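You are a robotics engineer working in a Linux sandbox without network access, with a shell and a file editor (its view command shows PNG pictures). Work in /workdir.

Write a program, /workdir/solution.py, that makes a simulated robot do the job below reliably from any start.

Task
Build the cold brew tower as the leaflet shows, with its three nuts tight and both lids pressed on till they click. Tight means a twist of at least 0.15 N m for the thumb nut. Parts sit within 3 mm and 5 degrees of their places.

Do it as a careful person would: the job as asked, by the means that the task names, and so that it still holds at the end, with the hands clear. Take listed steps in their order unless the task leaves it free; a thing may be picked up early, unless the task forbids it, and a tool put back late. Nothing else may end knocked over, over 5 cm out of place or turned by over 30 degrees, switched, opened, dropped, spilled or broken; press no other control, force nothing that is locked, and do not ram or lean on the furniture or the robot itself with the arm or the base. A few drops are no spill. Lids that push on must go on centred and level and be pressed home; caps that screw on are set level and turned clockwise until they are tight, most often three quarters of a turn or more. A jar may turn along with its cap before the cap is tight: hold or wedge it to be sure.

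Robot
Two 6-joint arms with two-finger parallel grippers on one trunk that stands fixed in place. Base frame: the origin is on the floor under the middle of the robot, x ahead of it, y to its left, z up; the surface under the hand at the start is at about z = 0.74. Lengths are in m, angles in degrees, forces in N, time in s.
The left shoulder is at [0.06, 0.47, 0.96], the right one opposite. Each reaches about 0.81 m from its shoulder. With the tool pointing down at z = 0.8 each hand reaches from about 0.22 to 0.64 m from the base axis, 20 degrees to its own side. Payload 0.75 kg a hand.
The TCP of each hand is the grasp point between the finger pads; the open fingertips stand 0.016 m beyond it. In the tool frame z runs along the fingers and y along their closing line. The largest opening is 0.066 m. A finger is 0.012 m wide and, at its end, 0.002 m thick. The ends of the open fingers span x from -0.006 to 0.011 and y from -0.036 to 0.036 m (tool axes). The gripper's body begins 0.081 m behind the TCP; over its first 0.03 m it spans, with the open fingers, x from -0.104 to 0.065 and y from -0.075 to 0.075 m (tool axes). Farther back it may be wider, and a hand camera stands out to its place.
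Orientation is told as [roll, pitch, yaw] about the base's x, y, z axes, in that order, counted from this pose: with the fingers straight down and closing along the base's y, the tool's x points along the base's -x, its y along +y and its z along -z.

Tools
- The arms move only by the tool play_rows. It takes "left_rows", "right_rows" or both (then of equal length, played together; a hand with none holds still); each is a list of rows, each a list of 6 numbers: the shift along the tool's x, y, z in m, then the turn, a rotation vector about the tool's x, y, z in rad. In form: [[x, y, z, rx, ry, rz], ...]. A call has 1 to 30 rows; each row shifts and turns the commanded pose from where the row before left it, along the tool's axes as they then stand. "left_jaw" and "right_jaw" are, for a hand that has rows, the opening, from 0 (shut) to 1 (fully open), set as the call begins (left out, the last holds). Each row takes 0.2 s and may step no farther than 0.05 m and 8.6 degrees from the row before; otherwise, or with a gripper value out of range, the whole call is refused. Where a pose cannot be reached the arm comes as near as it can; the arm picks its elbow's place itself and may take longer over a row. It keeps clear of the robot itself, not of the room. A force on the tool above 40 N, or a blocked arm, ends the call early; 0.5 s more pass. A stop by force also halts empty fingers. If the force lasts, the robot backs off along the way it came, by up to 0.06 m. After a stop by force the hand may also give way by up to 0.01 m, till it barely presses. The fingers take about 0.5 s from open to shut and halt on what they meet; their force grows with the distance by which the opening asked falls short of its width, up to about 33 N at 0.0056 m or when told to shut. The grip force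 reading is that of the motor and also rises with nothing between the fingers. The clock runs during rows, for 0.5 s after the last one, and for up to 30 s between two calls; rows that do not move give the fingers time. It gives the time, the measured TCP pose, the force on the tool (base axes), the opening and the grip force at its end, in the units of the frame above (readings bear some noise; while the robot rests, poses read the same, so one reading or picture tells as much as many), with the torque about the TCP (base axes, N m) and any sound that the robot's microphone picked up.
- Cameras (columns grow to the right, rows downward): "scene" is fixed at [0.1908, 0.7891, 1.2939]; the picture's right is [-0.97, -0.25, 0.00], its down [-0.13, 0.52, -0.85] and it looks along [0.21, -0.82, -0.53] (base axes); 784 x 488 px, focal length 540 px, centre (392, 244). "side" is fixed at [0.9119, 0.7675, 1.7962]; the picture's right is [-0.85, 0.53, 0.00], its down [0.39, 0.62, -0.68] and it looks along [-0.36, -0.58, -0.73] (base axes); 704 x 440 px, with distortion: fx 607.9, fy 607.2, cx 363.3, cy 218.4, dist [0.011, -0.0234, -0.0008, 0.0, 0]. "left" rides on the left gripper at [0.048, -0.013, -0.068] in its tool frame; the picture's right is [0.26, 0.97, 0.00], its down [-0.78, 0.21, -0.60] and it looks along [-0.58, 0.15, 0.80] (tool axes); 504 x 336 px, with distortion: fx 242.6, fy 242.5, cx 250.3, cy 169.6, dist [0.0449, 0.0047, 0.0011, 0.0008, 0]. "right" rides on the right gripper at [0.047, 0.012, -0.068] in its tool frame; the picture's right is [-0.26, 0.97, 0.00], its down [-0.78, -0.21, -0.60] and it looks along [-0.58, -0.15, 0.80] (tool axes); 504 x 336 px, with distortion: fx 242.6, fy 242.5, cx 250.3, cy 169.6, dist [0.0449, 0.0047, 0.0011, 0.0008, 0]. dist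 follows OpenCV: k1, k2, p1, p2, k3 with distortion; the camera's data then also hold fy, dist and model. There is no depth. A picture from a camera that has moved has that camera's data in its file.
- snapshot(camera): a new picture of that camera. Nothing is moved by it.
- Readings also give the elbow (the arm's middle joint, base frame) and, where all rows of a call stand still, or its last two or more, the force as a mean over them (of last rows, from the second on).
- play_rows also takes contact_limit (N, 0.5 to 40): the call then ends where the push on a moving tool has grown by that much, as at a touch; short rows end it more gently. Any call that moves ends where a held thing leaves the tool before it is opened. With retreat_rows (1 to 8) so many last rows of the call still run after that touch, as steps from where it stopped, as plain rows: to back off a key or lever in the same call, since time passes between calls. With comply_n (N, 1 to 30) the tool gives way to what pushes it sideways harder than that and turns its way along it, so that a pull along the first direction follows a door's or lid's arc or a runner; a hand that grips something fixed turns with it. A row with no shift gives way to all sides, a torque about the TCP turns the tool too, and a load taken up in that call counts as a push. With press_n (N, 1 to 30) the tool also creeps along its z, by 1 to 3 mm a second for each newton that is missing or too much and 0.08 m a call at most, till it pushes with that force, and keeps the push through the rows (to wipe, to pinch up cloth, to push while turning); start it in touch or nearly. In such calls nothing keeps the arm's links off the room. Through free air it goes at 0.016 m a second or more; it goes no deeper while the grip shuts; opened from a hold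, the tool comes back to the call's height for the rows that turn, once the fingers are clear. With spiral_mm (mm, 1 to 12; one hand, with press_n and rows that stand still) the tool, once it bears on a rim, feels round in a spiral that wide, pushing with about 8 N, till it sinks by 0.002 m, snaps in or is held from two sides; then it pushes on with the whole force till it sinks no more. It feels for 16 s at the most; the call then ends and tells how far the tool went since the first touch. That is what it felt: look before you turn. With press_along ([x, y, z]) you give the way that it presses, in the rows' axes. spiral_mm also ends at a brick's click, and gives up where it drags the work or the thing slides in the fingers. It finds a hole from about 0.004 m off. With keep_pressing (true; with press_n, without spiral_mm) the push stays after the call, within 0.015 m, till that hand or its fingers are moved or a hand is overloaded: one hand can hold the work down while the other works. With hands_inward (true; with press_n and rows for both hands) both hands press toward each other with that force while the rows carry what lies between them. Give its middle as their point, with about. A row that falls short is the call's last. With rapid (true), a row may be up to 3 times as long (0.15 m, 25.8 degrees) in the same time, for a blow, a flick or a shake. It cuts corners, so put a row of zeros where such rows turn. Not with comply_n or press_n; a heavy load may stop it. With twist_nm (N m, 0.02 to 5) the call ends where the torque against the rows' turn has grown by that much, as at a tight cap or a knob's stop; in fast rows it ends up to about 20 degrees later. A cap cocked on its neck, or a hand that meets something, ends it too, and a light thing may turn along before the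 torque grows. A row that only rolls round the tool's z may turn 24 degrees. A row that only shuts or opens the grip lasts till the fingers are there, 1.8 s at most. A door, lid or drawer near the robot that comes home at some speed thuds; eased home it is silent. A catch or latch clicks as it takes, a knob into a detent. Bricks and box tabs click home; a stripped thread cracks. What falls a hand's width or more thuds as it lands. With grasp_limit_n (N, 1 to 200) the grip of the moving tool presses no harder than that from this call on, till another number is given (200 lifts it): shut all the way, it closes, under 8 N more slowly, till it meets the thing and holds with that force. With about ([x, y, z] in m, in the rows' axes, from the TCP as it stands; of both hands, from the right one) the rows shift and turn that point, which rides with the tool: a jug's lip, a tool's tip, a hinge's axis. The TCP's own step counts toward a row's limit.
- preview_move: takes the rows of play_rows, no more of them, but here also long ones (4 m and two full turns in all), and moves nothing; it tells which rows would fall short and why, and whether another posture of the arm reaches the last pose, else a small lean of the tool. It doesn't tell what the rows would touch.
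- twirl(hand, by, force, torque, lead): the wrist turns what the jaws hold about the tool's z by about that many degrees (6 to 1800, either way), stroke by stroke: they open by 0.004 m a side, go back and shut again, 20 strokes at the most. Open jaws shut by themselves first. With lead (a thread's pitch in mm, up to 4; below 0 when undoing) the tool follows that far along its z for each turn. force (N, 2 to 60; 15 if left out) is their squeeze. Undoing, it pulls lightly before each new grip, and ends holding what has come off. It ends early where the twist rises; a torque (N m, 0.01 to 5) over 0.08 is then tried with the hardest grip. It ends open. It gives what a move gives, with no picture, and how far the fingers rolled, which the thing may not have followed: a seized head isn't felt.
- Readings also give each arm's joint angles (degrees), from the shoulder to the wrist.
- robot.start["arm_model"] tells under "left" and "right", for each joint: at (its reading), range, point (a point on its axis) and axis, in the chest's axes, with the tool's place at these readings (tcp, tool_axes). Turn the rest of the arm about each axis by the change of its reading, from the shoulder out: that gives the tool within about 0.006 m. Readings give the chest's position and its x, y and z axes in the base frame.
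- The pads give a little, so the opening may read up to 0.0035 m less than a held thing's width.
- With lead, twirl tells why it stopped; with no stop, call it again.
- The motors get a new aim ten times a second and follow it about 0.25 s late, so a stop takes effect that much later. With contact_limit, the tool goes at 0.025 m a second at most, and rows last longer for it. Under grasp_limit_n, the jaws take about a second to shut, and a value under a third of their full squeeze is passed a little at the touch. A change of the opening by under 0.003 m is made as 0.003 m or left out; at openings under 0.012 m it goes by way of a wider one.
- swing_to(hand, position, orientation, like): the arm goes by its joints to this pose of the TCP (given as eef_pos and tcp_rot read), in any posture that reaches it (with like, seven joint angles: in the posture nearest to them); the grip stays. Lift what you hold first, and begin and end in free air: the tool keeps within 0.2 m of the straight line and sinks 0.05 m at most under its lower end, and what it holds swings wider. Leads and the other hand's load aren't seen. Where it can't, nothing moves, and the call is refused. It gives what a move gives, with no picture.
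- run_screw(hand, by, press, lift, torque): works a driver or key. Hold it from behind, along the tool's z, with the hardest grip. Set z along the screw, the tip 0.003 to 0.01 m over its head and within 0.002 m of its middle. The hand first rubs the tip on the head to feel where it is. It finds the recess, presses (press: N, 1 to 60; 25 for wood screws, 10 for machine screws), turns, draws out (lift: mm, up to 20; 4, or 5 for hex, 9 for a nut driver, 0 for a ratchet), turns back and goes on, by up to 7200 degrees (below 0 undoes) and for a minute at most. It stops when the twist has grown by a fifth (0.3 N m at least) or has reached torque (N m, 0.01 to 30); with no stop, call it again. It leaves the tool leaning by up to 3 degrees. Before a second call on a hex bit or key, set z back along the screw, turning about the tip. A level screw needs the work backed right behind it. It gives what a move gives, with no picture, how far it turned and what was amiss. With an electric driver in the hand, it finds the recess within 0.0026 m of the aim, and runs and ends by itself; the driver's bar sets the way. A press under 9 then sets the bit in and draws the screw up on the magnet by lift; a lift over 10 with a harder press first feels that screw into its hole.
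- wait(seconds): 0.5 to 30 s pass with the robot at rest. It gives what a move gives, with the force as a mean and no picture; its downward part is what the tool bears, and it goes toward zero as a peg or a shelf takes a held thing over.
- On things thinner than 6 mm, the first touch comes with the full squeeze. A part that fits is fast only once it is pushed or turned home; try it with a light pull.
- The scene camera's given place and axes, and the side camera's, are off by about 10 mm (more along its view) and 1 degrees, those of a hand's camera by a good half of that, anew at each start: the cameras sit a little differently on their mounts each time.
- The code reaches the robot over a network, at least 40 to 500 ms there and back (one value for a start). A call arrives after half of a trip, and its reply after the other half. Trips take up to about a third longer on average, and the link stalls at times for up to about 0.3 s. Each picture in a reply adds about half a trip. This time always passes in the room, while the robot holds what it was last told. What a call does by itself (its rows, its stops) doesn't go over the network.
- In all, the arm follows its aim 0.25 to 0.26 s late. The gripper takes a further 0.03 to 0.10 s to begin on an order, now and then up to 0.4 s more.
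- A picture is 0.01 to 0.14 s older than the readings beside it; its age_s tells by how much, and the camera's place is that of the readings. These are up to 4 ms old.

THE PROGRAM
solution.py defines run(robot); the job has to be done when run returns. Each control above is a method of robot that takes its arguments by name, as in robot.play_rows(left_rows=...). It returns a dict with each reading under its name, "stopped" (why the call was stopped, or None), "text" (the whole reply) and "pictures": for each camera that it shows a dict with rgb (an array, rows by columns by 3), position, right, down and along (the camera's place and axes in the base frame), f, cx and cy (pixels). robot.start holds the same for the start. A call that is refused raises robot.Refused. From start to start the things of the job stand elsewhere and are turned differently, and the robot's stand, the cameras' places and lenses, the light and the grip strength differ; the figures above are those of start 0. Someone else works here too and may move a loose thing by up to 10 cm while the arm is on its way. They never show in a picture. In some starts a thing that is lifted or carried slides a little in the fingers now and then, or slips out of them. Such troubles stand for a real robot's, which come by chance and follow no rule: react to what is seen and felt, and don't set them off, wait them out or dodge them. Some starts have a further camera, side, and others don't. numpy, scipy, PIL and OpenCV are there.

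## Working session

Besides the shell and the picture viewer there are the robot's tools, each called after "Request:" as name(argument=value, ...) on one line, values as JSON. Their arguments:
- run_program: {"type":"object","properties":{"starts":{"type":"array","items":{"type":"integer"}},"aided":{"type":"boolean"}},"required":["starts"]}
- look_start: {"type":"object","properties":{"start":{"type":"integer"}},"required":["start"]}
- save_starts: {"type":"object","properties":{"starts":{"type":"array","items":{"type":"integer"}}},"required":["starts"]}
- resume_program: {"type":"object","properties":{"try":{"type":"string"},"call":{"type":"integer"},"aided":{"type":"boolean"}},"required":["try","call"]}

Start 0 reads:
time: 0.0
left_eef_pos: [0.2663, 0.1137, 1.0613]
left_tcp_rot: [1.1, 0.6, -0.2]
left_wrist_force: [0.4, 0.5, 1.2]
left_wrist_torque: [0.02, 0.01, 0.02]
left_grip_width: 0.066
left_grip_force: 0.0
left_joint angles: [59.9, 11.2, 0.0, 75.4, 0.0, 94.7, 59.7]
left_elbow: [0.118, 0.3689, 1.243]
right_eef_pos: [0.34, -0.0938, 1.0079]
right_tcp_rot: [-1.0, 0.7, 0.3]
right_wrist_force: [0.0, 0.3, 0.6]
right_wrist_torque: [0.03, -0.03, -0.04]
right_grip_width: 0.066
right_grip_force: 0.1
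right_joint angles: [53.3, 23.3, 0.0, 67.6, 0.0, 90.4, 52.9]
right_elbow: [0.163, -0.3309, 1.212]
chest position: [0.0, 0.0, 0.9599]
chest axes: [[1.0, 0.0, 0.0], [0.0, 1.0, 0.0], [0.0, 0.0, 1.0]]
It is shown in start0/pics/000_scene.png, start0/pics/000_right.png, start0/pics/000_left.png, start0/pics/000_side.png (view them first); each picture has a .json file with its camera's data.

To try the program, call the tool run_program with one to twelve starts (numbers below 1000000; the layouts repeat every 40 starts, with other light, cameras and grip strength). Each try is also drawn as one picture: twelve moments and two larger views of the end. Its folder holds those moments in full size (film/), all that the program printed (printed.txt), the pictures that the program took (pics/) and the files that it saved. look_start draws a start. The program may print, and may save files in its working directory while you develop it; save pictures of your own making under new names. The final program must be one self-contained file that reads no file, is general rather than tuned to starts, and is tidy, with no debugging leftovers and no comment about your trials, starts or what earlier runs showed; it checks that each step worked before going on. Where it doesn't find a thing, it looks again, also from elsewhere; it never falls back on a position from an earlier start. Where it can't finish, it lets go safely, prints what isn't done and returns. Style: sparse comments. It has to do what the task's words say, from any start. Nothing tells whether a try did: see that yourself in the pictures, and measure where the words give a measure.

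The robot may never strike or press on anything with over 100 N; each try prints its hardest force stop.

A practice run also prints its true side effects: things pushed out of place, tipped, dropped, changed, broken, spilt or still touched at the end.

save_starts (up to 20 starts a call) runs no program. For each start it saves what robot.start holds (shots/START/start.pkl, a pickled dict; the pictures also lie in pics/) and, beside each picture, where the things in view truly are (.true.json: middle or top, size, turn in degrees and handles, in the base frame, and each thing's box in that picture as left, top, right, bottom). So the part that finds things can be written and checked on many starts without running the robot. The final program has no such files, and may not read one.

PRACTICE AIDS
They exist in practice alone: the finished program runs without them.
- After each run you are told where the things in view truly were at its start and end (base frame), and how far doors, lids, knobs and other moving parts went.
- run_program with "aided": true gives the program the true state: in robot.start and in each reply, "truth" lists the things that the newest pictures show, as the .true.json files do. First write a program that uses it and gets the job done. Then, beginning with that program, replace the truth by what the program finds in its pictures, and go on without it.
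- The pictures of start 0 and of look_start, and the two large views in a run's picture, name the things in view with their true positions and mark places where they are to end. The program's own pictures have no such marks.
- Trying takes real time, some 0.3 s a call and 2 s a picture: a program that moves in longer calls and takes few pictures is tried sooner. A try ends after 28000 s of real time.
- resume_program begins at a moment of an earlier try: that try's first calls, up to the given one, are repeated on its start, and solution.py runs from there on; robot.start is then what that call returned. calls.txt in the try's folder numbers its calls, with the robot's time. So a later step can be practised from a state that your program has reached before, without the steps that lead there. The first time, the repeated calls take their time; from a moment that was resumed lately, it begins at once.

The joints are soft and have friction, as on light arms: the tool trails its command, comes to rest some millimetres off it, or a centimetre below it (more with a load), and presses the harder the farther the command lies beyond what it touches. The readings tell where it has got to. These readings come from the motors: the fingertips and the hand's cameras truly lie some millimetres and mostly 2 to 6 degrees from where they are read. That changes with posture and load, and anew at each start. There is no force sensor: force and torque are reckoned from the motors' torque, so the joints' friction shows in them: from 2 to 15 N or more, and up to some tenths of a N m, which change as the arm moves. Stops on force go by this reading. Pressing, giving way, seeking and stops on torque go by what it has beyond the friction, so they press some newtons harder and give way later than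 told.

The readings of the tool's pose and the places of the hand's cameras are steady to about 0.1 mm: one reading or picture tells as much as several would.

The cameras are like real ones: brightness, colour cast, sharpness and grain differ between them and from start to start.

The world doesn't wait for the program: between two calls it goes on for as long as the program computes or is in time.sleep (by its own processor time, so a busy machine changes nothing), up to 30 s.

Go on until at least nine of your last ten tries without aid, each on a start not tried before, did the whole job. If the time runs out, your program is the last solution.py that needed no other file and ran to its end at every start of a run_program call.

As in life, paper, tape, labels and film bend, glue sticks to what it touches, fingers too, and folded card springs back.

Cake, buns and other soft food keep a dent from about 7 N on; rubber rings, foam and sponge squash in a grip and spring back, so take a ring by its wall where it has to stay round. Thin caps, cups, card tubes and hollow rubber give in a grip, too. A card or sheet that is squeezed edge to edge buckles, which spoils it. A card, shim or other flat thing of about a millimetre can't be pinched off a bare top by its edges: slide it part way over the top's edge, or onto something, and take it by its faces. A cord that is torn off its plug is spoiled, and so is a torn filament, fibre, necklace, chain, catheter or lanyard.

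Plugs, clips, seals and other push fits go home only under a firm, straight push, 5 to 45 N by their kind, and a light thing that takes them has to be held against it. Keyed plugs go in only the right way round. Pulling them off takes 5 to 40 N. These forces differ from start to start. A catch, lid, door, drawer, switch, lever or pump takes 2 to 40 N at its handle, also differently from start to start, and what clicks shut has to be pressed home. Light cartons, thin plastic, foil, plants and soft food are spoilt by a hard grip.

```bash
cd /workdir; ls -laR . | head -60; cat start0/pics/*.json; nproc; free -g; python3 -c "import cv2, numpy, scipy; print(cv2.__version__, numpy.__version__, scipy.__version__)"
```

```text
.:
total 16
drwxr-xr-x  4 agent agent 4096 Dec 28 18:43 .
drwxr-xr-x 22 root  root  4096 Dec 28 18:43 ..
drwxr-xr-x  2 agent agent 4096 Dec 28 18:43 pics
drwxr-xr-x  3 agent agent 4096 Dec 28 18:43 start0

./pics:
total 8
drwxr-xr-x 2 agent agent 4096 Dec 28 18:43 .
drwxr-xr-x 4 agent agent 4096 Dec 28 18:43 ..

./start0:
total 12
drwxr-xr-x 3 agent agent 4096 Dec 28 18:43 .
drwxr-xr-x 4 agent agent 4096 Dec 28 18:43 ..
drwxr-xr-x 2 agent agent 4096 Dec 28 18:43 pics

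./start0/pics:
total 1644
drwxr-xr-x 2 agent agent   4096 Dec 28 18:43 .
drwxr-xr-x 3 agent agent   4096 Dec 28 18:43 ..
-rw-r--r-- 1 agent agent    274 Jan  1  1970 000_left.json
-rw-r--r-- 1 agent agent 236801 Jan  1  1970 000_left.png
-rw-r--r-- 1 agent agent    277 Jan  1  1970 000_right.json
-rw-r--r-- 1 agent agent 259133 Jan  1  1970 000_right.png
-rw-r--r-- 1 agent agent    198 Jan  1  1970 000_scene.json
-rw-r--r-- 1 agent agent 645340 Jan  1  1970 000_scene.png
-rw-r--r-- 1 agent agent    272 Jan  1  1970 000_side.json
-rw-r--r-- 1 agent agent 509214 Jan  1  1970 000_side.png
{"position": [0.2178, 0.0994, 1.1307], "right": [-0.2526, 0.9673, 0.0198], "down": [0.7828, 0.1924, 0.5918], "along": [0.5687, 0.165, -0.8059], "f": 242.6, "cx": 250.3, "cy": 169.6, "fy": 242.5, "dist": [0.0449, 0.0047, 0.0011, 0.0008, 0], "model": "radial", "age_s": 0.025}{"position": [0.2934, -0.0818, 1.0765], "right": [0.2496, 0.9682, -0.0212], "down": [0.7847, -0.1892, 0.5904], "along": [0.5675, -0.164, -0.8068], "f": 242.6, "cx": 250.3, "cy": 169.6, "fy": 242.5, "dist": [0.0449, 0.0047, 0.0011, 0.0008, 0], "model": "radial", "age_s": 0.023}{"position": [0.1908, 0.7891, 1.2939], "right": [-0.9685, -0.2491, 0.0], "down": [-0.1324, 0.515, -0.8469], "along": [0.2109, -0.8202, -0.5317], "f": 540.4, "cx": 392.0, "cy": 244.0, "age_s": 0.067}{"position": [0.9119, 0.7675, 1.7962], "right": [-0.8451, 0.5346, 0.0], "down": [0.3909, 0.618, -0.6821], "along": [-0.3646, -0.5765, -0.7313], "f": 607.9, "cx": 363.3, "cy": 218.4, "fy": 607.2, "dist": [0.011, -0.0234, -0.0008, 0.0, 0], "model": "radial", "age_s": 0.095}2
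               total        used        free      shared  buff/cache   available
Mem:               3           0           3           0           0           3
Swap:              0           0           0
4.12.0 2.3.5 1.16.1
```

View /workdir/start0/pics/000_scene.png

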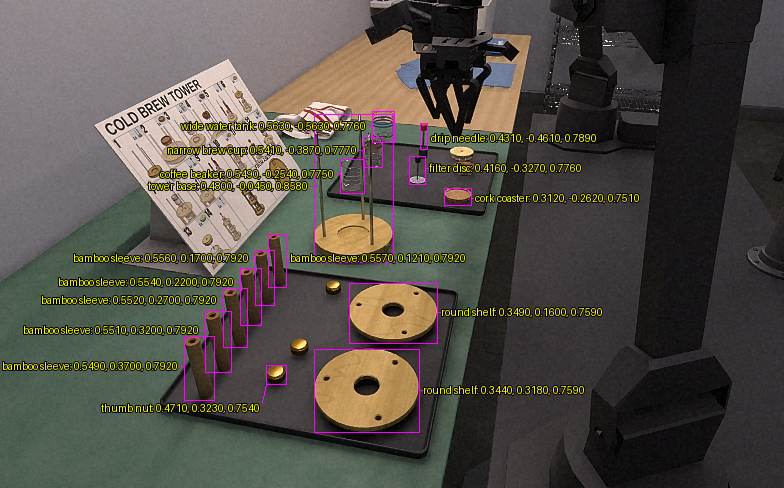

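View /workdir/start0/pics/000_right.png

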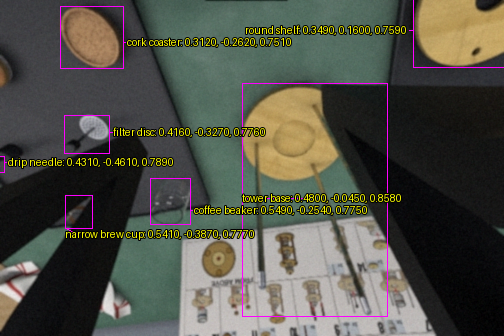

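View /workdir/start0/pics/000_left.png

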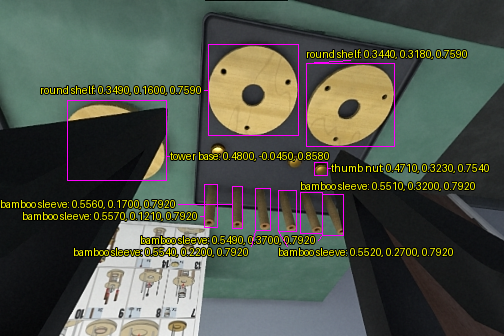

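View /workdir/start0/pics/000_side.png

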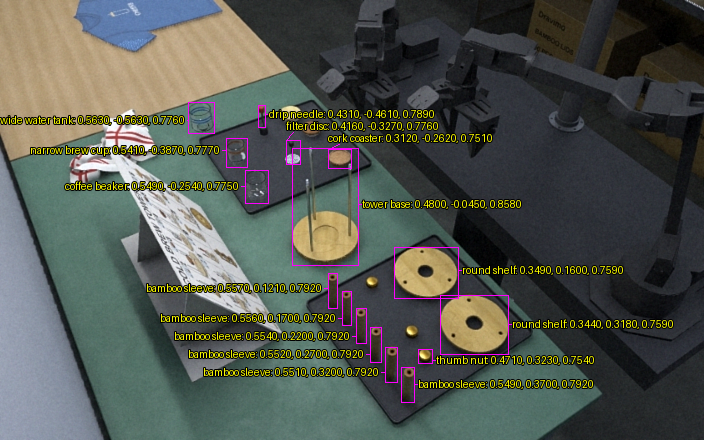

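Request:
save_starts(starts=[0,1,2,3,4,5,6,7,8,9,10,11,12,13,14,15,16,17,18,19])

```text
shots/0: start.pkl, pics/000_scene.true.json, pics/000_right.true.json, pics/000_left.true.json, pics/000_side.true.json
shots/1: start.pkl, pics/000_scene.true.json, pics/000_right.true.json, pics/000_left.true.json, pics/000_side.true.json
shots/2: start.pkl, pics/000_scene.true.json, pics/000_right.true.json, pics/000_left.true.json, pics/000_side.true.json
shots/3: start.pkl, pics/000_scene.true.json, pics/000_right.true.json, pics/000_left.true.json, pics/000_side.true.json
shots/4: start.pkl, pics/000_scene.true.json, pics/000_right.true.json, pics/000_left.true.json, pics/000_side.true.json
shots/5: start.pkl, pics/000_scene.true.json, pics/000_right.true.json, pics/000_left.true.json, pics/000_side.true.json
shots/6: start.pkl, pics/000_scene.true.json, pics/000_right.true.json, pics/000_left.true.json, pics/000_side.true.json
shots/7: start.pkl, pics/000_scene.true.json, pics/000_right.true.json, pics/000_left.true.json, pics/000_side.true.json
shots/8: start.pkl, pics/000_scene.true.json, pics/000_right.true.json, pics/000_left.true.json, pics/000_side.true.json
shots/9: start.pkl, pics/000_scene.true.json, pics/000_right.true.json, pics/000_left.true.json, pics/000_side.true.json
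shots/10: start.pkl, pics/000_scene.true.json, pics/000_right.true.json, pics/000_left.true.json, pics/000_side.true.json
shots/11: start.pkl, pics/000_scene.true.json, pics/000_right.true.json, pics/000_left.true.json, pics/000_side.true.json
shots/12: start.pkl, pics/000_scene.true.json, pics/000_right.true.json, pics/000_left.true.json, pics/000_side.true.json
shots/13: start.pkl, pics/000_scene.true.json, pics/000_right.true.json, pics/000_left.true.json, pics/000_side.true.json
shots/14: start.pkl, pics/000_scene.true.json, pics/000_right.true.json, pics/000_left.true.json, pics/000_side.true.json
shots/15: start.pkl, pics/000_scene.true.json, pics/000_right.true.json, pics/000_left.true.json, pics/000_side.true.json
shots/16: start.pkl, pics/000_scene.true.json, pics/000_right.true.json, pics/000_left.true.json, pics/000_side.true.json
shots/17: start.pkl, pics/000_scene.true.json, pics/000_right.true.json, pics/000_left.true.json, pics/000_side.true.json
shots/18: start.pkl, pics/000_scene.true.json, pics/000_right.true.json, pics/000_left.true.json, pics/000_side.true.json
shots/19: start.pkl, pics/000_scene.true.json, pics/000_right.true.json, pics/000_left.true.json, pics/000_side.true.json
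```

Request:
save_starts(starts=[20,21,22,23,24,25,26,27,28,29,30,31,32,33,34,35,36,37,38,39])

```text
shots/20: start.pkl, pics/000_scene.true.json, pics/000_right.true.json, pics/000_left.true.json, pics/000_side.true.json
shots/21: start.pkl, pics/000_scene.true.json, pics/000_right.true.json, pics/000_left.true.json, pics/000_side.true.json
shots/22: start.pkl, pics/000_scene.true.json, pics/000_right.true.json, pics/000_left.true.json, pics/000_side.true.json
shots/23: start.pkl, pics/000_scene.true.json, pics/000_right.true.json, pics/000_left.true.json, pics/000_side.true.json
shots/24: start.pkl, pics/000_scene.true.json, pics/000_right.true.json, pics/000_left.true.json, pics/000_side.true.json
shots/25: start.pkl, pics/000_scene.true.json, pics/000_right.true.json, pics/000_left.true.json, pics/000_side.true.json
shots/26: start.pkl, pics/000_scene.true.json, pics/000_right.true.json, pics/000_left.true.json, pics/000_side.true.json
shots/27: start.pkl, pics/000_scene.true.json, pics/000_right.true.json, pics/000_left.true.json, pics/000_side.true.json
shots/28: start.pkl, pics/000_scene.true.json, pics/000_right.true.json, pics/000_left.true.json, pics/000_side.true.json
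shots/29: start.pkl, pics/000_scene.true.json, pics/000_right.true.json, pics/000_left.true.json, pics/000_side.true.json
shots/30: start.pkl, pics/000_scene.true.json, pics/000_right.true.json, pics/000_left.true.json, pics/000_side.true.json
shots/31: start.pkl, pics/000_scene.true.json, pics/000_right.true.json, pics/000_left.true.json, pics/000_side.true.json
shots/32: start.pkl, pics/000_scene.true.json, pics/000_right.true.json, pics/000_left.true.json, pics/000_side.true.json
shots/33: start.pkl, pics/000_scene.true.json, pics/000_right.true.json, pics/000_left.true.json, pics/000_side.true.json
shots/34: start.pkl, pics/000_scene.true.json, pics/000_right.true.json, pics/000_left.true.json, pics/000_side.true.json
shots/35: start.pkl, pics/000_scene.true.json, pics/000_right.true.json, pics/000_left.true.json, pics/000_side.true.json
shots/36: start.pkl, pics/000_scene.true.json, pics/000_right.true.json, pics/000_left.true.json, pics/000_side.true.json
shots/37: start.pkl, pics/000_scene.true.json, pics/000_right.true.json, pics/000_left.true.json, pics/000_side.true.json
shots/38: start.pkl, pics/000_scene.true.json, pics/000_right.true.json, pics/000_left.true.json, pics/000_side.true.json
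shots/39: start.pkl, pics/000_scene.true.json, pics/000_right.true.json, pics/000_left.true.json, pics/000_side.true.json
```

```bash
cd /workdir; ls shots/0 shots/0/pics; cat shots/0/pics/000_scene.true.json; echo; python3 -c "
import pickle
s=pickle.load(open('shots/0/start.pkl','rb'))
for k,v in s.items():
    if k=='pictures':
        for c,p in v.items(): print(c,{a:(b if a!='rgb' else b.shape) for a,b in p.items()})
    else: print(k,':',v)
"
```

```text
shots/0:
pics
start.pkl

shots/0/pics:
000_left.json
000_left.png
000_left.true.json
000_right.json
000_right.png
000_right.true.json
000_scene.json
000_scene.png
000_scene.true.json
000_side.json
000_side.png
000_side.true.json
{"time_s": 0.0, "things": [{"name": "tower base", "centre": [0.48, -0.045, 0.858], "size": [0.15, 0.15, 0.235], "yaw": 57.0, "tilt": 0, "foot_top_z": [0.74, 0.975], "box": [314, 114, 393, 262]}, {"name": "bamboo sleeve", "centre": [0.549, 0.37, 0.792], "size": [0.018, 0.017, 0.095], "yaw": 92.0, "tilt": 0, "foot_top_z": [0.745, 0.84], "box": [184, 336, 214, 400]}, {"name": "bamboo sleeve", "centre": [0.551, 0.32, 0.792], "size": [0.018, 0.017, 0.095], "yaw": 92.0, "tilt": 0, "foot_top_z": [0.745, 0.84], "box": [205, 311, 231, 372]}, {"name": "bamboo sleeve", "centre": [0.552, 0.27, 0.792], "size": [0.018, 0.017, 0.095], "yaw": 92.0, "tilt": 0, "foot_top_z": [0.745, 0.84], "box": [223, 288, 247, 347]}, {"name": "bamboo sleeve", "centre": [0.554, 0.22, 0.792], "size": [0.018, 0.017, 0.095], "yaw": 92.0, "tilt": 0, "foot_top_z": [0.745, 0.84], "box": [240, 268, 261, 325]}, {"name": "bamboo sleeve", "centre": [0.556, 0.17, 0.792], "size": [0.018, 0.017, 0.095], "yaw": 92.0, "tilt": 0, "foot_top_z": [0.745, 0.84], "box": [255, 250, 274, 305]}, {"name": "bamboo sleeve", "centre": [0.557, 0.121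, 0.792], "size": [0.018, 0.017, 0.095], "yaw": 92.0, "tilt": 0, "foot_top_z": [0.745, 0.84], "box": [268, 234, 286, 287]}, {"name": "round shelf", "centre": [0.344, 0.318, 0.759], "size": [0.136, 0.136, 0.008], "yaw": -88.0, "tilt": 0, "foot_top_z": [0.755, 0.763], "box": [314, 349, 419, 432]}, {"name": "round shelf", "centre": [0.349, 0.16, 0.759], "size": [0.136, 0.136, 0.008], "yaw": -88.0, "tilt": 0, "foot_top_z": [0.755, 0.763], "box": [349, 283, 437, 343]}, {"name": "cork coaster", "centre": [0.312, -0.262, 0.751], "size": [0.058, 0.058, 0.013], "yaw": 90.0, "tilt": 0, "foot_top_z": [0.745, 0.758], "box": [444, 188, 471, 205]}, {"name": "coffee beaker", "centre": [0.549, -0.254, 0.775], "size": [0.05, 0.05, 0.06], "yaw": 72.0, "tilt": 0, "foot_top_z": [0.745, 0.805], "box": [340, 159, 364, 193]}, {"name": "narrow brew cup", "centre": [0.541, -0.387, 0.777], "size": [0.046, 0.046, 0.064], "yaw": -105.0, "tilt": 0, "foot_top_z": [0.745, 0.809], "box": [363, 137, 382, 167]}, {"name": "filter disc", "centre": [0.416, -0.327, 0.776], "size": [0.037, 0.037, 0.062], "yaw": -153.0, "tilt": 0, "foot_top_z": [0.745, 0.806], "box": [409, 156, 425, 184]}, {"name": "wide water tank", "centre": [0.563, -0.563, 0.776], "size": [0.058, 0.058, 0.072], "yaw": -40.0, "tilt": 0, "foot_top_z": [0.74, 0.812], "box": [372, 111, 394, 142]}, {"name": "drip needle", "centre": [0.431, -0.461, 0.789], "size": [0.016, 0.016, 0.089], "yaw": 90.0, "tilt": 2, "foot_top_z": [0.745, 0.834], "box": [420, 123, 427, 149]}, {"name": "thumb nut", "centre": [0.471, 0.323, 0.754], "size": [0.025, 0.025, 0.018], "yaw": 92.0, "tilt": 0, "foot_top_z": [0.745, 0.763], "box": [266, 365, 286, 384]}]}
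stopped : None
text : time: 0.0
left_eef_pos: [0.2663, 0.1137, 1.0613]
left_tcp_rot: [1.1, 0.6, -0.2]
left_wrist_force: [0.4, 0.5, 1.2]
left_wrist_torque: [0.02, 0.01, 0.02]
left_grip_width: 0.066
left_grip_force: 0.0
left_joint angles: [59.9, 11.2, 0.0, 75.4, 0.0, 94.7, 59.7]
left_elbow: [0.118, 0.3689, 1.243]
right_eef_pos: [0.34, -0.0938, 1.0079]
right_tcp_rot: [-1.0, 0.7, 0.3]
right_wrist_force: [0.0, 0.3, 0.6]
right_wrist_torque: [0.03, -0.03, -0.04]
right_grip_width: 0.066
right_grip_force: 0.1
right_joint angles: [53.3, 23.3, 0.0, 67.6, 0.0, 90.4, 52.9]
right_elbow: [0.163, -0.3309, 1.212]
chest position: [0.0, 0.0, 0.9599]
chest axes: [[1.0, 0.0, 0.0], [0.0, 1.0, 0.0], [0.0, 0.0, 1.0]]
time : 0.0
left_eef_pos : [0.2663, 0.1137, 1.0613]
left_tcp_rot : [1.1, 0.6, -0.2]
left_wrist_force : [0.4, 0.5, 1.2]
left_wrist_torque : [0.02, 0.01, 0.02]
left_grip_width : 0.066
left_grip_force : 0.0
left_joint angles : [59.9, 11.2, 0.0, 75.4, 0.0, 94.7, 59.7]
left_elbow : [0.118, 0.3689, 1.243]
right_eef_pos : [0.34, -0.0938, 1.0079]
right_tcp_rot : [-1.0, 0.7, 0.3]
right_wrist_force : [0.0, 0.3, 0.6]
right_wrist_torque : [0.03, -0.03, -0.04]
right_grip_width : 0.066
right_grip_force : 0.1
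right_joint angles : [53.3, 23.3, 0.0, 67.6, 0.0, 90.4, 52.9]
right_elbow : [0.163, -0.3309, 1.212]
chest position : [0.0, 0.0, 0.9599]
chest axes : [[1.0, 0.0, 0.0], [0.0, 1.0, 0.0], [0.0, 0.0, 1.0]]
scene {'position': array([0.1908, 0.7891, 1.2939]), 'right': array([-0.9685, -0.2491,  0.    ]), 'down': array([-0.1324,  0.515 , -0.8469]), 'along': array([ 0.2109, -0.8202, -0.5317]), 'f': 540.4, 'cx': 392.0, 'cy': 244.0, 'age_s': 0.067, 'rgb': (488, 784, 3)}
right {'position': array([ 0.2934, -0.0818,  1.0765]), 'right': array([ 0.2496,  0.9682, -0.0212]), 'down': array([ 0.7847, -0.1892,  0.5904]), 'along': array([ 0.5675, -0.164 , -0.8068]), 'f': 242.6, 'cx': 250.3, 'cy': 169.6, 'fy': 242.5, 'dist': array([0.0449, 0.0047, 0.0011, 0.0008, 0.    ]), 'model': 'radial', 'age_s': 0.023, 'rgb': (336, 504, 3)}
left {'position': array([0.2178, 0.0994, 1.1307]), 'right': array([-0.2526,  0.9673,  0.0198]), 'down': array([0.7828, 0.1924, 0.5918]), 'along': array([ 0.5687,  0.165 , -0.8059]), 'f': 242.6, 'cx': 250.3, 'cy': 169.6, 'fy': 242.5, 'dist': array([0.0449, 0.0047, 0.0011, 0.0008, 0.    ]), 'model': 'radial', 'age_s': 0.025, 'rgb': (336, 504, 3)}
side {'position': array([0.9119, 0.7675, 1.7962]), 'right': array([-0.8451,  0.5346,  0.    ]), 'down': array([ 0.3909,  0.618 , -0.6821]), 'along': array([-0.3646, -0.5765, -0.7313]), 'f': 607.9, 'cx': 363.3, 'cy': 218.4, 'fy': 607.2, 'dist': array([ 0.011 , -0.0234, -0.0008,  0.    ,  0.    ]), 'model': 'radial', 'age_s': 0.095, 'rgb': (440, 704, 3)}
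arm_model : {'left': {'at': [59.91, 11.18, 0.0, 75.38, 0.02, 94.71, 59.65], 'range': [[-175.0, 175.0], [-104.0, 70.0], [0.0, 0.0], [2.0, 178.0], [-175.0, 175.0], [-105.0, 126.0], [-175.0, 175.0]], 'point': [[0.06, 0.47, -0.0481], [0.06, 0.47, 0.0], [0.06, 0.47, 0.0], [0.1185, 0.3691, 0.2828], [0.2186, 0.1964, 0.2948], [0.2686, 0.11, 0.3008], [0.2674, 0.112, 0.196]], 'axis': [[0.0, 0.0, -1.0], [0.8652, 0.5014, 0.0], [0.0, 0.0, 0.0], [0.8652, 0.5014, 0.0], [-0.5005, 0.8637, -0.06], [0.8653, 0.5013, -0.0004], [0.0114, -0.0189, 0.9998]], 'slides': [False, False, False, False, False, False, False], 'tcp': [0.2664, 0.1138, 0.1011], 'tool_axes': [[-0.9999, 0.0037, 0.0107], [0.0039, 0.9998, 0.0189], [-0.0106, 0.0189, -0.9998]]}, 'right': {'at': [53.34, 23.27, 0.0, 67.57, 0.04, 90.41, 52.94], 'range': [[-175.0, 175.0], [-104.0, 70.0], [0.0, 0.0], [2.0, 178.0], [-175.0, 175.0], [-105.0, 126.0], [-175.0, 175.0]], 'point': [[0.06, -0.47, -0.048], [0.06, -0.47, 0.0], [0.06, -0.47, 0.0], [0.1634, -0.331, 0.2521], [0.2828, -0.1706, 0.2491], [0.3425, -0.0904, 0.2477], [0.3411, -0.0922, 0.1429]], 'axis': [[0.0, 0.0, 1.0], [-0.8022, 0.5971, 0.0], [0.0, 0.0, 0.0], [-0.8022, 0.5971, 0.0], [0.597, 0.8021, -0.0147], [-0.8022, 0.5971, 0.0007], [-0.0136, -0.0171, -0.9998]], 'slides': [False, False, False, False, False, False, False], 'tcp': [0.3399, -0.0938, 0.048], 'tool_axes': [[-0.9999, -0.006, 0.0129], [-0.0062, 0.9998, -0.017], [-0.0128, -0.0171, -0.9998]]}}
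```

```bash
cd /workdir; cat > t_list.py <<'E'
import json,glob,sys
for s in range(40):
    th={}
    for c in ['scene','side','left','right']:
        try: d=json.load(open(f'shots/{s}/pics/000_{c}.true.json'))
        except: continue
        for t in d['things']:
            th[(t['name'],tuple(t['centre']))]=t
    if s<3 or len(sys.argv)>1:
        print('---',s)
        for k,t in sorted(th.items()): print(t['name'],t['centre'],t['size'],t['yaw'],t['tilt'],t['foot_top_z'],{a:b for a,b in t.items() if a not in('name','centre','size','yaw','tilt','foot_top_z','box')})
    else:
        print(s,[ (k[0][:9],k[1][:2]) for k in sorted(th) if k[0] in('tower base','wide water tank','round shelf','cork coaster')], sorted(set(k[0] for k in th)) if s<6 else '')
E
python3 t_list.py; ls shots/*/pics/000_side.png | wc -l
```

```text
--- 0
bamboo sleeve [0.549, 0.37, 0.792] [0.018, 0.017, 0.095] 92.0 0 [0.745, 0.84] {}
bamboo sleeve [0.551, 0.32, 0.792] [0.018, 0.017, 0.095] 92.0 0 [0.745, 0.84] {}
bamboo sleeve [0.552, 0.27, 0.792] [0.018, 0.017, 0.095] 92.0 0 [0.745, 0.84] {}
bamboo sleeve [0.554, 0.22, 0.792] [0.018, 0.017, 0.095] 92.0 0 [0.745, 0.84] {}
bamboo sleeve [0.556, 0.17, 0.792] [0.018, 0.017, 0.095] 92.0 0 [0.745, 0.84] {}
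bamboo sleeve [0.557, 0.121, 0.792] [0.018, 0.017, 0.095] 92.0 0 [0.745, 0.84] {}
coffee beaker [0.549, -0.254, 0.775] [0.05, 0.05, 0.06] 72.0 0 [0.745, 0.805] {}
cork coaster [0.312, -0.262, 0.751] [0.058, 0.058, 0.013] 90.0 0 [0.745, 0.758] {}
drip needle [0.431, -0.461, 0.789] [0.016, 0.016, 0.089] 90.0 2 [0.745, 0.834] {}
filter disc [0.416, -0.327, 0.776] [0.037, 0.037, 0.062] -153.0 0 [0.745, 0.806] {}
narrow brew cup [0.541, -0.387, 0.777] [0.046, 0.046, 0.064] -105.0 0 [0.745, 0.809] {}
round shelf [0.344, 0.318, 0.759] [0.136, 0.136, 0.008] -88.0 0 [0.755, 0.763] {}
round shelf [0.349, 0.16, 0.759] [0.136, 0.136, 0.008] -88.0 0 [0.755, 0.763] {}
thumb nut [0.471, 0.323, 0.754] [0.025, 0.025, 0.018] 92.0 0 [0.745, 0.763] {}
tower base [0.48, -0.045, 0.858] [0.15, 0.15, 0.235] 57.0 0 [0.74, 0.975] {}
wide water tank [0.563, -0.563, 0.776] [0.058, 0.058, 0.072] -40.0 0 [0.74, 0.812] {}
--- 1
bamboo sleeve [0.557, 0.472, 0.792] [0.018, 0.017, 0.095] 90.0 0 [0.745, 0.84] {}
bamboo sleeve [0.558, 0.372, 0.792] [0.018, 0.017, 0.095] 90.0 0 [0.745, 0.84] {}
bamboo sleeve [0.558, 0.422, 0.792] [0.018, 0.017, 0.095] 90.0 0 [0.745, 0.84] {}
bamboo sleeve [0.559, 0.222, 0.792] [0.018, 0.017, 0.095] 90.0 0 [0.745, 0.84] {}
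bamboo sleeve [0.559, 0.272, 0.792] [0.018, 0.017, 0.095] 90.0 0 [0.745, 0.84] {}
bamboo sleeve [0.559, 0.322, 0.792] [0.018, 0.017, 0.095] 90.0 0 [0.745, 0.84] {}
coffee beaker [0.556, -0.144, 0.775] [0.05, 0.05, 0.06] -45.0 0 [0.745, 0.805] {}
cork coaster [0.31, -0.137, 0.751] [0.058, 0.058, 0.013] -1.0 0 [0.745, 0.758] {}
drip needle [0.45, -0.363, 0.789] [0.016, 0.016, 0.089] 90.0 2 [0.745, 0.834] {}
filter disc [0.656, -0.367, 0.771] [0.037, 0.037, 0.062] 79.0 0 [0.74, 0.801] {}
narrow brew cup [0.568, -0.297, 0.777] [0.046, 0.046, 0.064] -98.0 0 [0.745, 0.809] {}
round shelf [0.351, 0.424, 0.759] [0.136, 0.136, 0.008] -90.0 0 [0.755, 0.763] {}
round shelf [0.352, 0.266, 0.759] [0.136, 0.136, 0.008] -90.0 0 [0.755, 0.763] {}
thumb nut [0.478, 0.426, 0.754] [0.025, 0.025, 0.018] 90.0 0 [0.745, 0.763] {}
tower base [0.388, 0.057, 0.858] [0.15, 0.15, 0.235] -83.0 0 [0.74, 0.975] {}
wide water tank [0.458, -0.446, 0.776] [0.058, 0.058, 0.072] -79.0 0 [0.74, 0.812] {}
--- 2
bamboo sleeve [0.598, 0.169, 0.792] [0.018, 0.017, 0.095] 89.0 0 [0.745, 0.84] {}
bamboo sleeve [0.599, 0.219, 0.792] [0.018, 0.017, 0.095] 89.0 0 [0.745, 0.84] {}
bamboo sleeve [0.6, 0.269, 0.792] [0.018, 0.017, 0.095] 89.0 0 [0.745, 0.84] {}
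bamboo sleeve [0.6, 0.319, 0.792] [0.018, 0.017, 0.095] 89.0 0 [0.745, 0.84] {}
bamboo sleeve [0.601, 0.369, 0.792] [0.018, 0.017, 0.095] 89.0 0 [0.745, 0.84] {}
bamboo sleeve [0.602, 0.419, 0.792] [0.018, 0.017, 0.095] 89.0 0 [0.745, 0.84] {}
coffee beaker [0.583, -0.188, 0.775] [0.05, 0.05, 0.06] 13.0 0 [0.745, 0.805] {}
cork coaster [0.374, -0.208, 0.751] [0.058, 0.058, 0.013] 89.0 0 [0.745, 0.758] {}
drip needle [0.492, -0.408, 0.789] [0.016, 0.016, 0.089] 89.0 2 [0.745, 0.834] {}
filter disc [0.497, -0.235, 0.776] [0.037, 0.037, 0.062] -37.0 0 [0.745, 0.806] {}
narrow brew cup [0.586, -0.278, 0.777] [0.046, 0.046, 0.064] -167.0 0 [0.745, 0.809] {}
round shelf [0.392, 0.218, 0.759] [0.136, 0.136, 0.008] -91.0 0 [0.755, 0.763] {}
round shelf [0.394, 0.376, 0.759] [0.136, 0.136, 0.008] -91.0 0 [0.755, 0.763] {}
thumb nut [0.521, 0.376, 0.754] [0.025, 0.025, 0.018] 89.0 0 [0.745, 0.763] {}
tower base [0.54, 0.015, 0.858] [0.15, 0.15, 0.235] 110.0 0 [0.74, 0.975] {}
wide water tank [0.44, -0.508, 0.776] [0.058, 0.058, 0.072] -5.0 0 [0.74, 0.812] {}
3 [('cork coas', (0.324, -0.33)), ('round she', (0.358, 0.123)), ('round she', (0.362, 0.281)), ('tower bas', (0.474, -0.136)), ('wide wate', (0.494, -0.511))] ['bamboo sleeve', 'coffee beaker', 'cork coaster', 'drip needle', 'filter disc', 'narrow brew cup', 'round shelf', 'thumb nut', 'tower base', 'wide water tank']
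4 [('cork coas', (0.344, -0.188)), ('round she', (0.355, 0.41)), ('round she', (0.36, 0.253)), ('tower bas', (0.48, 0.044)), ('wide wate', (0.45, -0.447))] ['bamboo sleeve', 'coffee beaker', 'cork coaster', 'drip needle', 'filter disc', 'narrow brew cup', 'round shelf', 'thumb nut', 'tower base', 'wide water tank']
5 [('cork coas', (0.332, -0.314)), ('round she', (0.358, 0.096)), ('round she', (0.358, 0.254)), ('tower bas', (0.482, -0.131)), ('wide wate', (0.533, -0.513))] ['bamboo sleeve', 'coffee beaker', 'cork coaster', 'drip needle', 'filter disc', 'narrow brew cup', 'round shelf', 'thumb nut', 'tower base', 'wide water tank']
6 [('cork coas', (0.367, -0.158)), ('round she', (0.335, 0.252)), ('round she', (0.335, 0.41)), ('tower bas', (0.497, 0.021)), ('wide wate', (0.466, -0.456))] 
7 [('cork coas', (0.411, -0.394)), ('round she', (0.402, 0.197)), ('round she', (0.402, 0.355)), ('tower bas', (0.497, -0.025)), ('wide wate', (0.614, -0.439))] 
8 [('cork coas', (0.419, -0.087)), ('round she', (0.409, 0.47)), ('round she', (0.411, 0.312)), ('tower bas', (0.535, 0.128)), ('wide wate', (0.509, -0.222))] 
9 [('cork coas', (0.414, -0.232)), ('round she', (0.408, 0.196)), ('round she', (0.408, 0.354)), ('tower bas', (0.5, -0.016)), ('wide wate', (0.544, -0.264))] 
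10 [('cork coas', (0.369, -0.307)), ('round she', (0.34, 0.25)), ('round she', (0.345, 0.092)), ('tower bas', (0.43, -0.121)), ('wide wate', (0.399, -0.608))] 
11 [('cork coas', (0.407, -0.329)), ('round she', (0.392, 0.098)), ('round she', (0.392, 0.256)), ('tower bas', (0.449, -0.136)), ('wide wate', (0.44, -0.615))] 
12 [('cork coas', (0.303, -0.198)), ('round she', (0.36, 0.2)), ('round she', (0.362, 0.358)), ('tower bas', (0.503, -0.017)), ('wide wate', (0.583, -0.444))] 
13 [('cork coas', (0.349, -0.351)), ('round she', (0.395, 0.111)), ('round she', (0.398, 0.269)), ('tower bas', (0.481, -0.117)), ('wide wate', (0.565, -0.611))] 
14 [('cork coas', (0.361, -0.382)), ('round she', (0.358, 0.046)), ('round she', (0.358, 0.204)), ('tower bas', (0.391, -0.173)), ('wide wate', (0.461, -0.657))] 
15 [('cork coas', (0.36, -0.278)), ('round she', (0.404, 0.313)), ('round she', (0.405, 0.155)), ('tower bas', (0.506, -0.053)), ('wide wate', (0.621, -0.559))] 
16 [('cork coas', (0.343, -0.284)), ('round she', (0.34, 0.328)), ('round she', (0.35, 0.171)), ('tower bas', (0.424, -0.058)), ('wide wate', (0.569, -0.542))] 
17 [('cork coas', (0.331, -0.218)), ('round she', (0.399, 0.22)), ('round she', (0.406, 0.378)), ('tower bas', (0.439, -0.027)), ('wide wate', (0.592, -0.397))] 
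18 [('cork coas', (0.395, -0.285)), ('round she', (0.404, 0.315)), ('round she', (0.405, 0.157)), ('tower bas', (0.558, -0.072)), ('wide wate', (0.476, -0.36))] 
19 [('cork coas', (0.36, -0.167)), ('round she', (0.345, 0.278)), ('round she', (0.357, 0.436)), ('tower bas', (0.394, 0.056)), ('wide wate', (0.587, -0.437))] 
20 [('cork coas', (0.402, -0.188)), ('round she', (0.389, 0.21)), ('round she', (0.396, 0.368)), ('tower bas', (0.57, 0.004)), ('wide wate', (0.685, -0.512))] 
21 [('cork coas', (0.315, -0.28)), ('round she', (0.343, 0.323)), ('round she', (0.351, 0.165)), ('tower bas', (0.454, -0.082)), ('wide wate', (0.552, -0.553))] 
22 [('cork coas', (0.311, -0.307)), ('round she', (0.345, 0.156)), ('round she', (0.346, 0.314)), ('tower bas', (0.485, -0.068)), ('wide wate', (0.566, -0.461))] 
23 [('cork coas', (0.279, -0.226)), ('round she', (0.361, 0.234)), ('round she', (0.362, 0.392)), ('tower bas', (0.42, -0.015)), ('wide wate', (0.506, -0.408))] 
24 [('cork coas', (0.33, -0.165)), ('round she', (0.348, 0.424)), ('round she', (0.35, 0.266)), ('tower bas', (0.483, 0.032)), ('wide wate', (0.504, -0.284))] 
25 [('cork coas', (0.367, -0.185)), ('round she', (0.408, 0.246)), ('round she', (0.408, 0.404)), ('tower bas', (0.512, 0.028)), ('wide wate', (0.506, -0.304))] 
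26 [('cork coas', (0.41, -0.315)), ('round she', (0.393, 0.259)), ('round she', (0.4, 0.101)), ('tower bas', (0.475, -0.117)), ('wide wate', (0.528, -0.598))] 
27 [('cork coas', (0.331, -0.223)), ('round she', (0.339, 0.356)), ('round she', (0.348, 0.198)), ('tower bas', (0.435, -0.016)), ('wide wate', (0.479, -0.508))] 
28 [('cork coas', (0.322, -0.282)), ('round she', (0.344, 0.179)), ('round she', (0.348, 0.337)), ('tower bas', (0.467, -0.062)), ('wide wate', (0.409, -0.369))] 
29 [('cork coas', (0.292, -0.205)), ('round she', (0.339, 0.359)), ('round she', (0.347, 0.201)), ('tower bas', (0.492, 0.008)), ('wide wate', (0.453, -0.22))] 
30 [('cork coas', (0.408, -0.206)), ('round she', (0.408, 0.196)), ('round she', (0.408, 0.354)), ('tower bas', (0.479, -0.015)), ('wide wate', (0.578, -0.455))] 
31 [('cork coas', (0.3, -0.152)), ('round she', (0.345, 0.41)), ('round she', (0.349, 0.252)), ('tower bas', (0.443, 0.031)), ('wide wate', (0.486, -0.177))] 
32 [('cork coas', (0.298, -0.227)), ('round she', (0.338, 0.363)), ('round she', (0.34, 0.205)), ('tower bas', (0.514, -0.03)), ('wide wate', (0.538, -0.515))] 
33 [('cork coas', (0.348, -0.196)), ('round she', (0.339, 0.435)), ('round she', (0.343, 0.277)), ('tower bas', (0.512, -0.019)), ('wide wate', (0.652, -0.395))] 
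34 [('cork coas', (0.382, -0.132)), ('round she', (0.39, 0.413)), ('round she', (0.399, 0.255)), ('tower bas', (0.564, 0.033)), ('wide wate', (0.461, -0.271))] 
35 [('cork coas', (0.324, -0.274)), ('round she', (0.353, 0.186)), ('round she', (0.359, 0.344)), ('tower bas', (0.498, -0.026)), ('wide wate', (0.515, -0.477))] 
36 [('cork coas', (0.366, -0.353)), ('round she', (0.408, 0.046)), ('round she', (0.408, 0.204)), ('tower bas', (0.437, -0.169)), ('wide wate', (0.472, -0.662))] 
37 [('cork coas', (0.319, -0.319)), ('round she', (0.361, 0.113)), ('round she', (0.364, 0.271)), ('tower bas', (0.413, -0.142)), ('wide wate', (0.567, -0.542))] 
38 [('cork coas', (0.378, -0.264)), ('round she', (0.408, 0.146)), ('round she', (0.408, 0.304)), ('tower bas', (0.469, -0.084)), ('wide wate', (0.627, -0.494))] 
39 [('cork coas', (0.359, -0.226)), ('round she', (0.408, 0.196)), ('round she', (0.408, 0.354)), ('tower bas', (0.418, -0.042)), ('wide wate', (0.637, -0.439))] 
40
```

```bash
cd /workdir; python3 -c "
import pickle,cv2,numpy as np
ims=[]
for s in range(12):
    p=pickle.load(open(f'shots/{s}/start.pkl','rb'))['pictures']
    im=p['scene']['rgb'][:,:,::-1].copy()
    print(s,im.shape,p['scene']['position'],p['scene']['along'],p['scene']['f'],list(p))
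    im=cv2.resize(im,(784,488))
    cv2.putText(im,str(s),(5,25),0,1,(0,0,255),2)
    ims.append(im)
cv2.imwrite('pics/m0.png',np.vstack([np.hstack(ims[i*2:i*2+2]) for i in range(3)]))
cv2.imwrite('pics/m1.png',np.vstack([np.hstack(ims[6+i*2:6+i*2+2]) for i in range(3)]))
"
```

```text
0 (488, 784, 3) [0.1908 0.7891 1.2939] [ 0.2109 -0.8202 -0.5317] 540.4 ['scene', 'right', 'left', 'side']
1 (488, 784, 3) [ 0.0821 -0.8592  1.2074] [ 0.4416  0.7841 -0.4361] 632.8 ['scene', 'right', 'left', 'side']
2 (488, 784, 3) [ 0.1557 -0.9388  1.1811] [ 0.2824  0.8843 -0.3719] 619.2 ['scene', 'right', 'left', 'side']
3 (488, 784, 3) [0.2259 0.7932 1.1061] [ 0.197  -0.9181 -0.3438] 638.8 ['scene', 'right', 'left', 'side']
4 (488, 784, 3) [0.0568 0.8534 1.1867] [ 0.4265 -0.8039 -0.4146] 558.9 ['scene', 'right', 'left', 'side']
5 (488, 784, 3) [ 0.0916 -0.9681  1.1061] [ 0.3864  0.867  -0.3148] 594.6 ['scene', 'right', 'left', 'side']
6 (488, 784, 3) [-0.0096  0.8171  1.221 ] [ 0.5192 -0.7282 -0.4474] 553.5 ['scene', 'right', 'left', 'side']
7 (488, 784, 3) [ 0.4237 -0.9213  1.1784] [ 0.1013  0.9194 -0.3801] 616.5 ['scene', 'right', 'left', 'side']
8 (488, 784, 3) [ 0.0284 -0.7675  1.2517] [ 0.4598  0.7781 -0.4278] 630.9 ['scene', 'right', 'left', 'side']
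9 (488, 784, 3) [0.297  1.4626 1.4127] [ 0.1072 -0.9232 -0.369 ] 670.4 ['scene', 'right', 'left', 'side']
10 (488, 784, 3) [-0.338   0.3443  1.279 ] [ 0.7577 -0.461  -0.462 ] 651.9 ['scene', 'right', 'left', 'side']
11 (488, 784, 3) [0.05   1.0542 1.2233] [ 0.3295 -0.8848 -0.3295] 670.4 ['scene', 'right', 'left', 'side']
```

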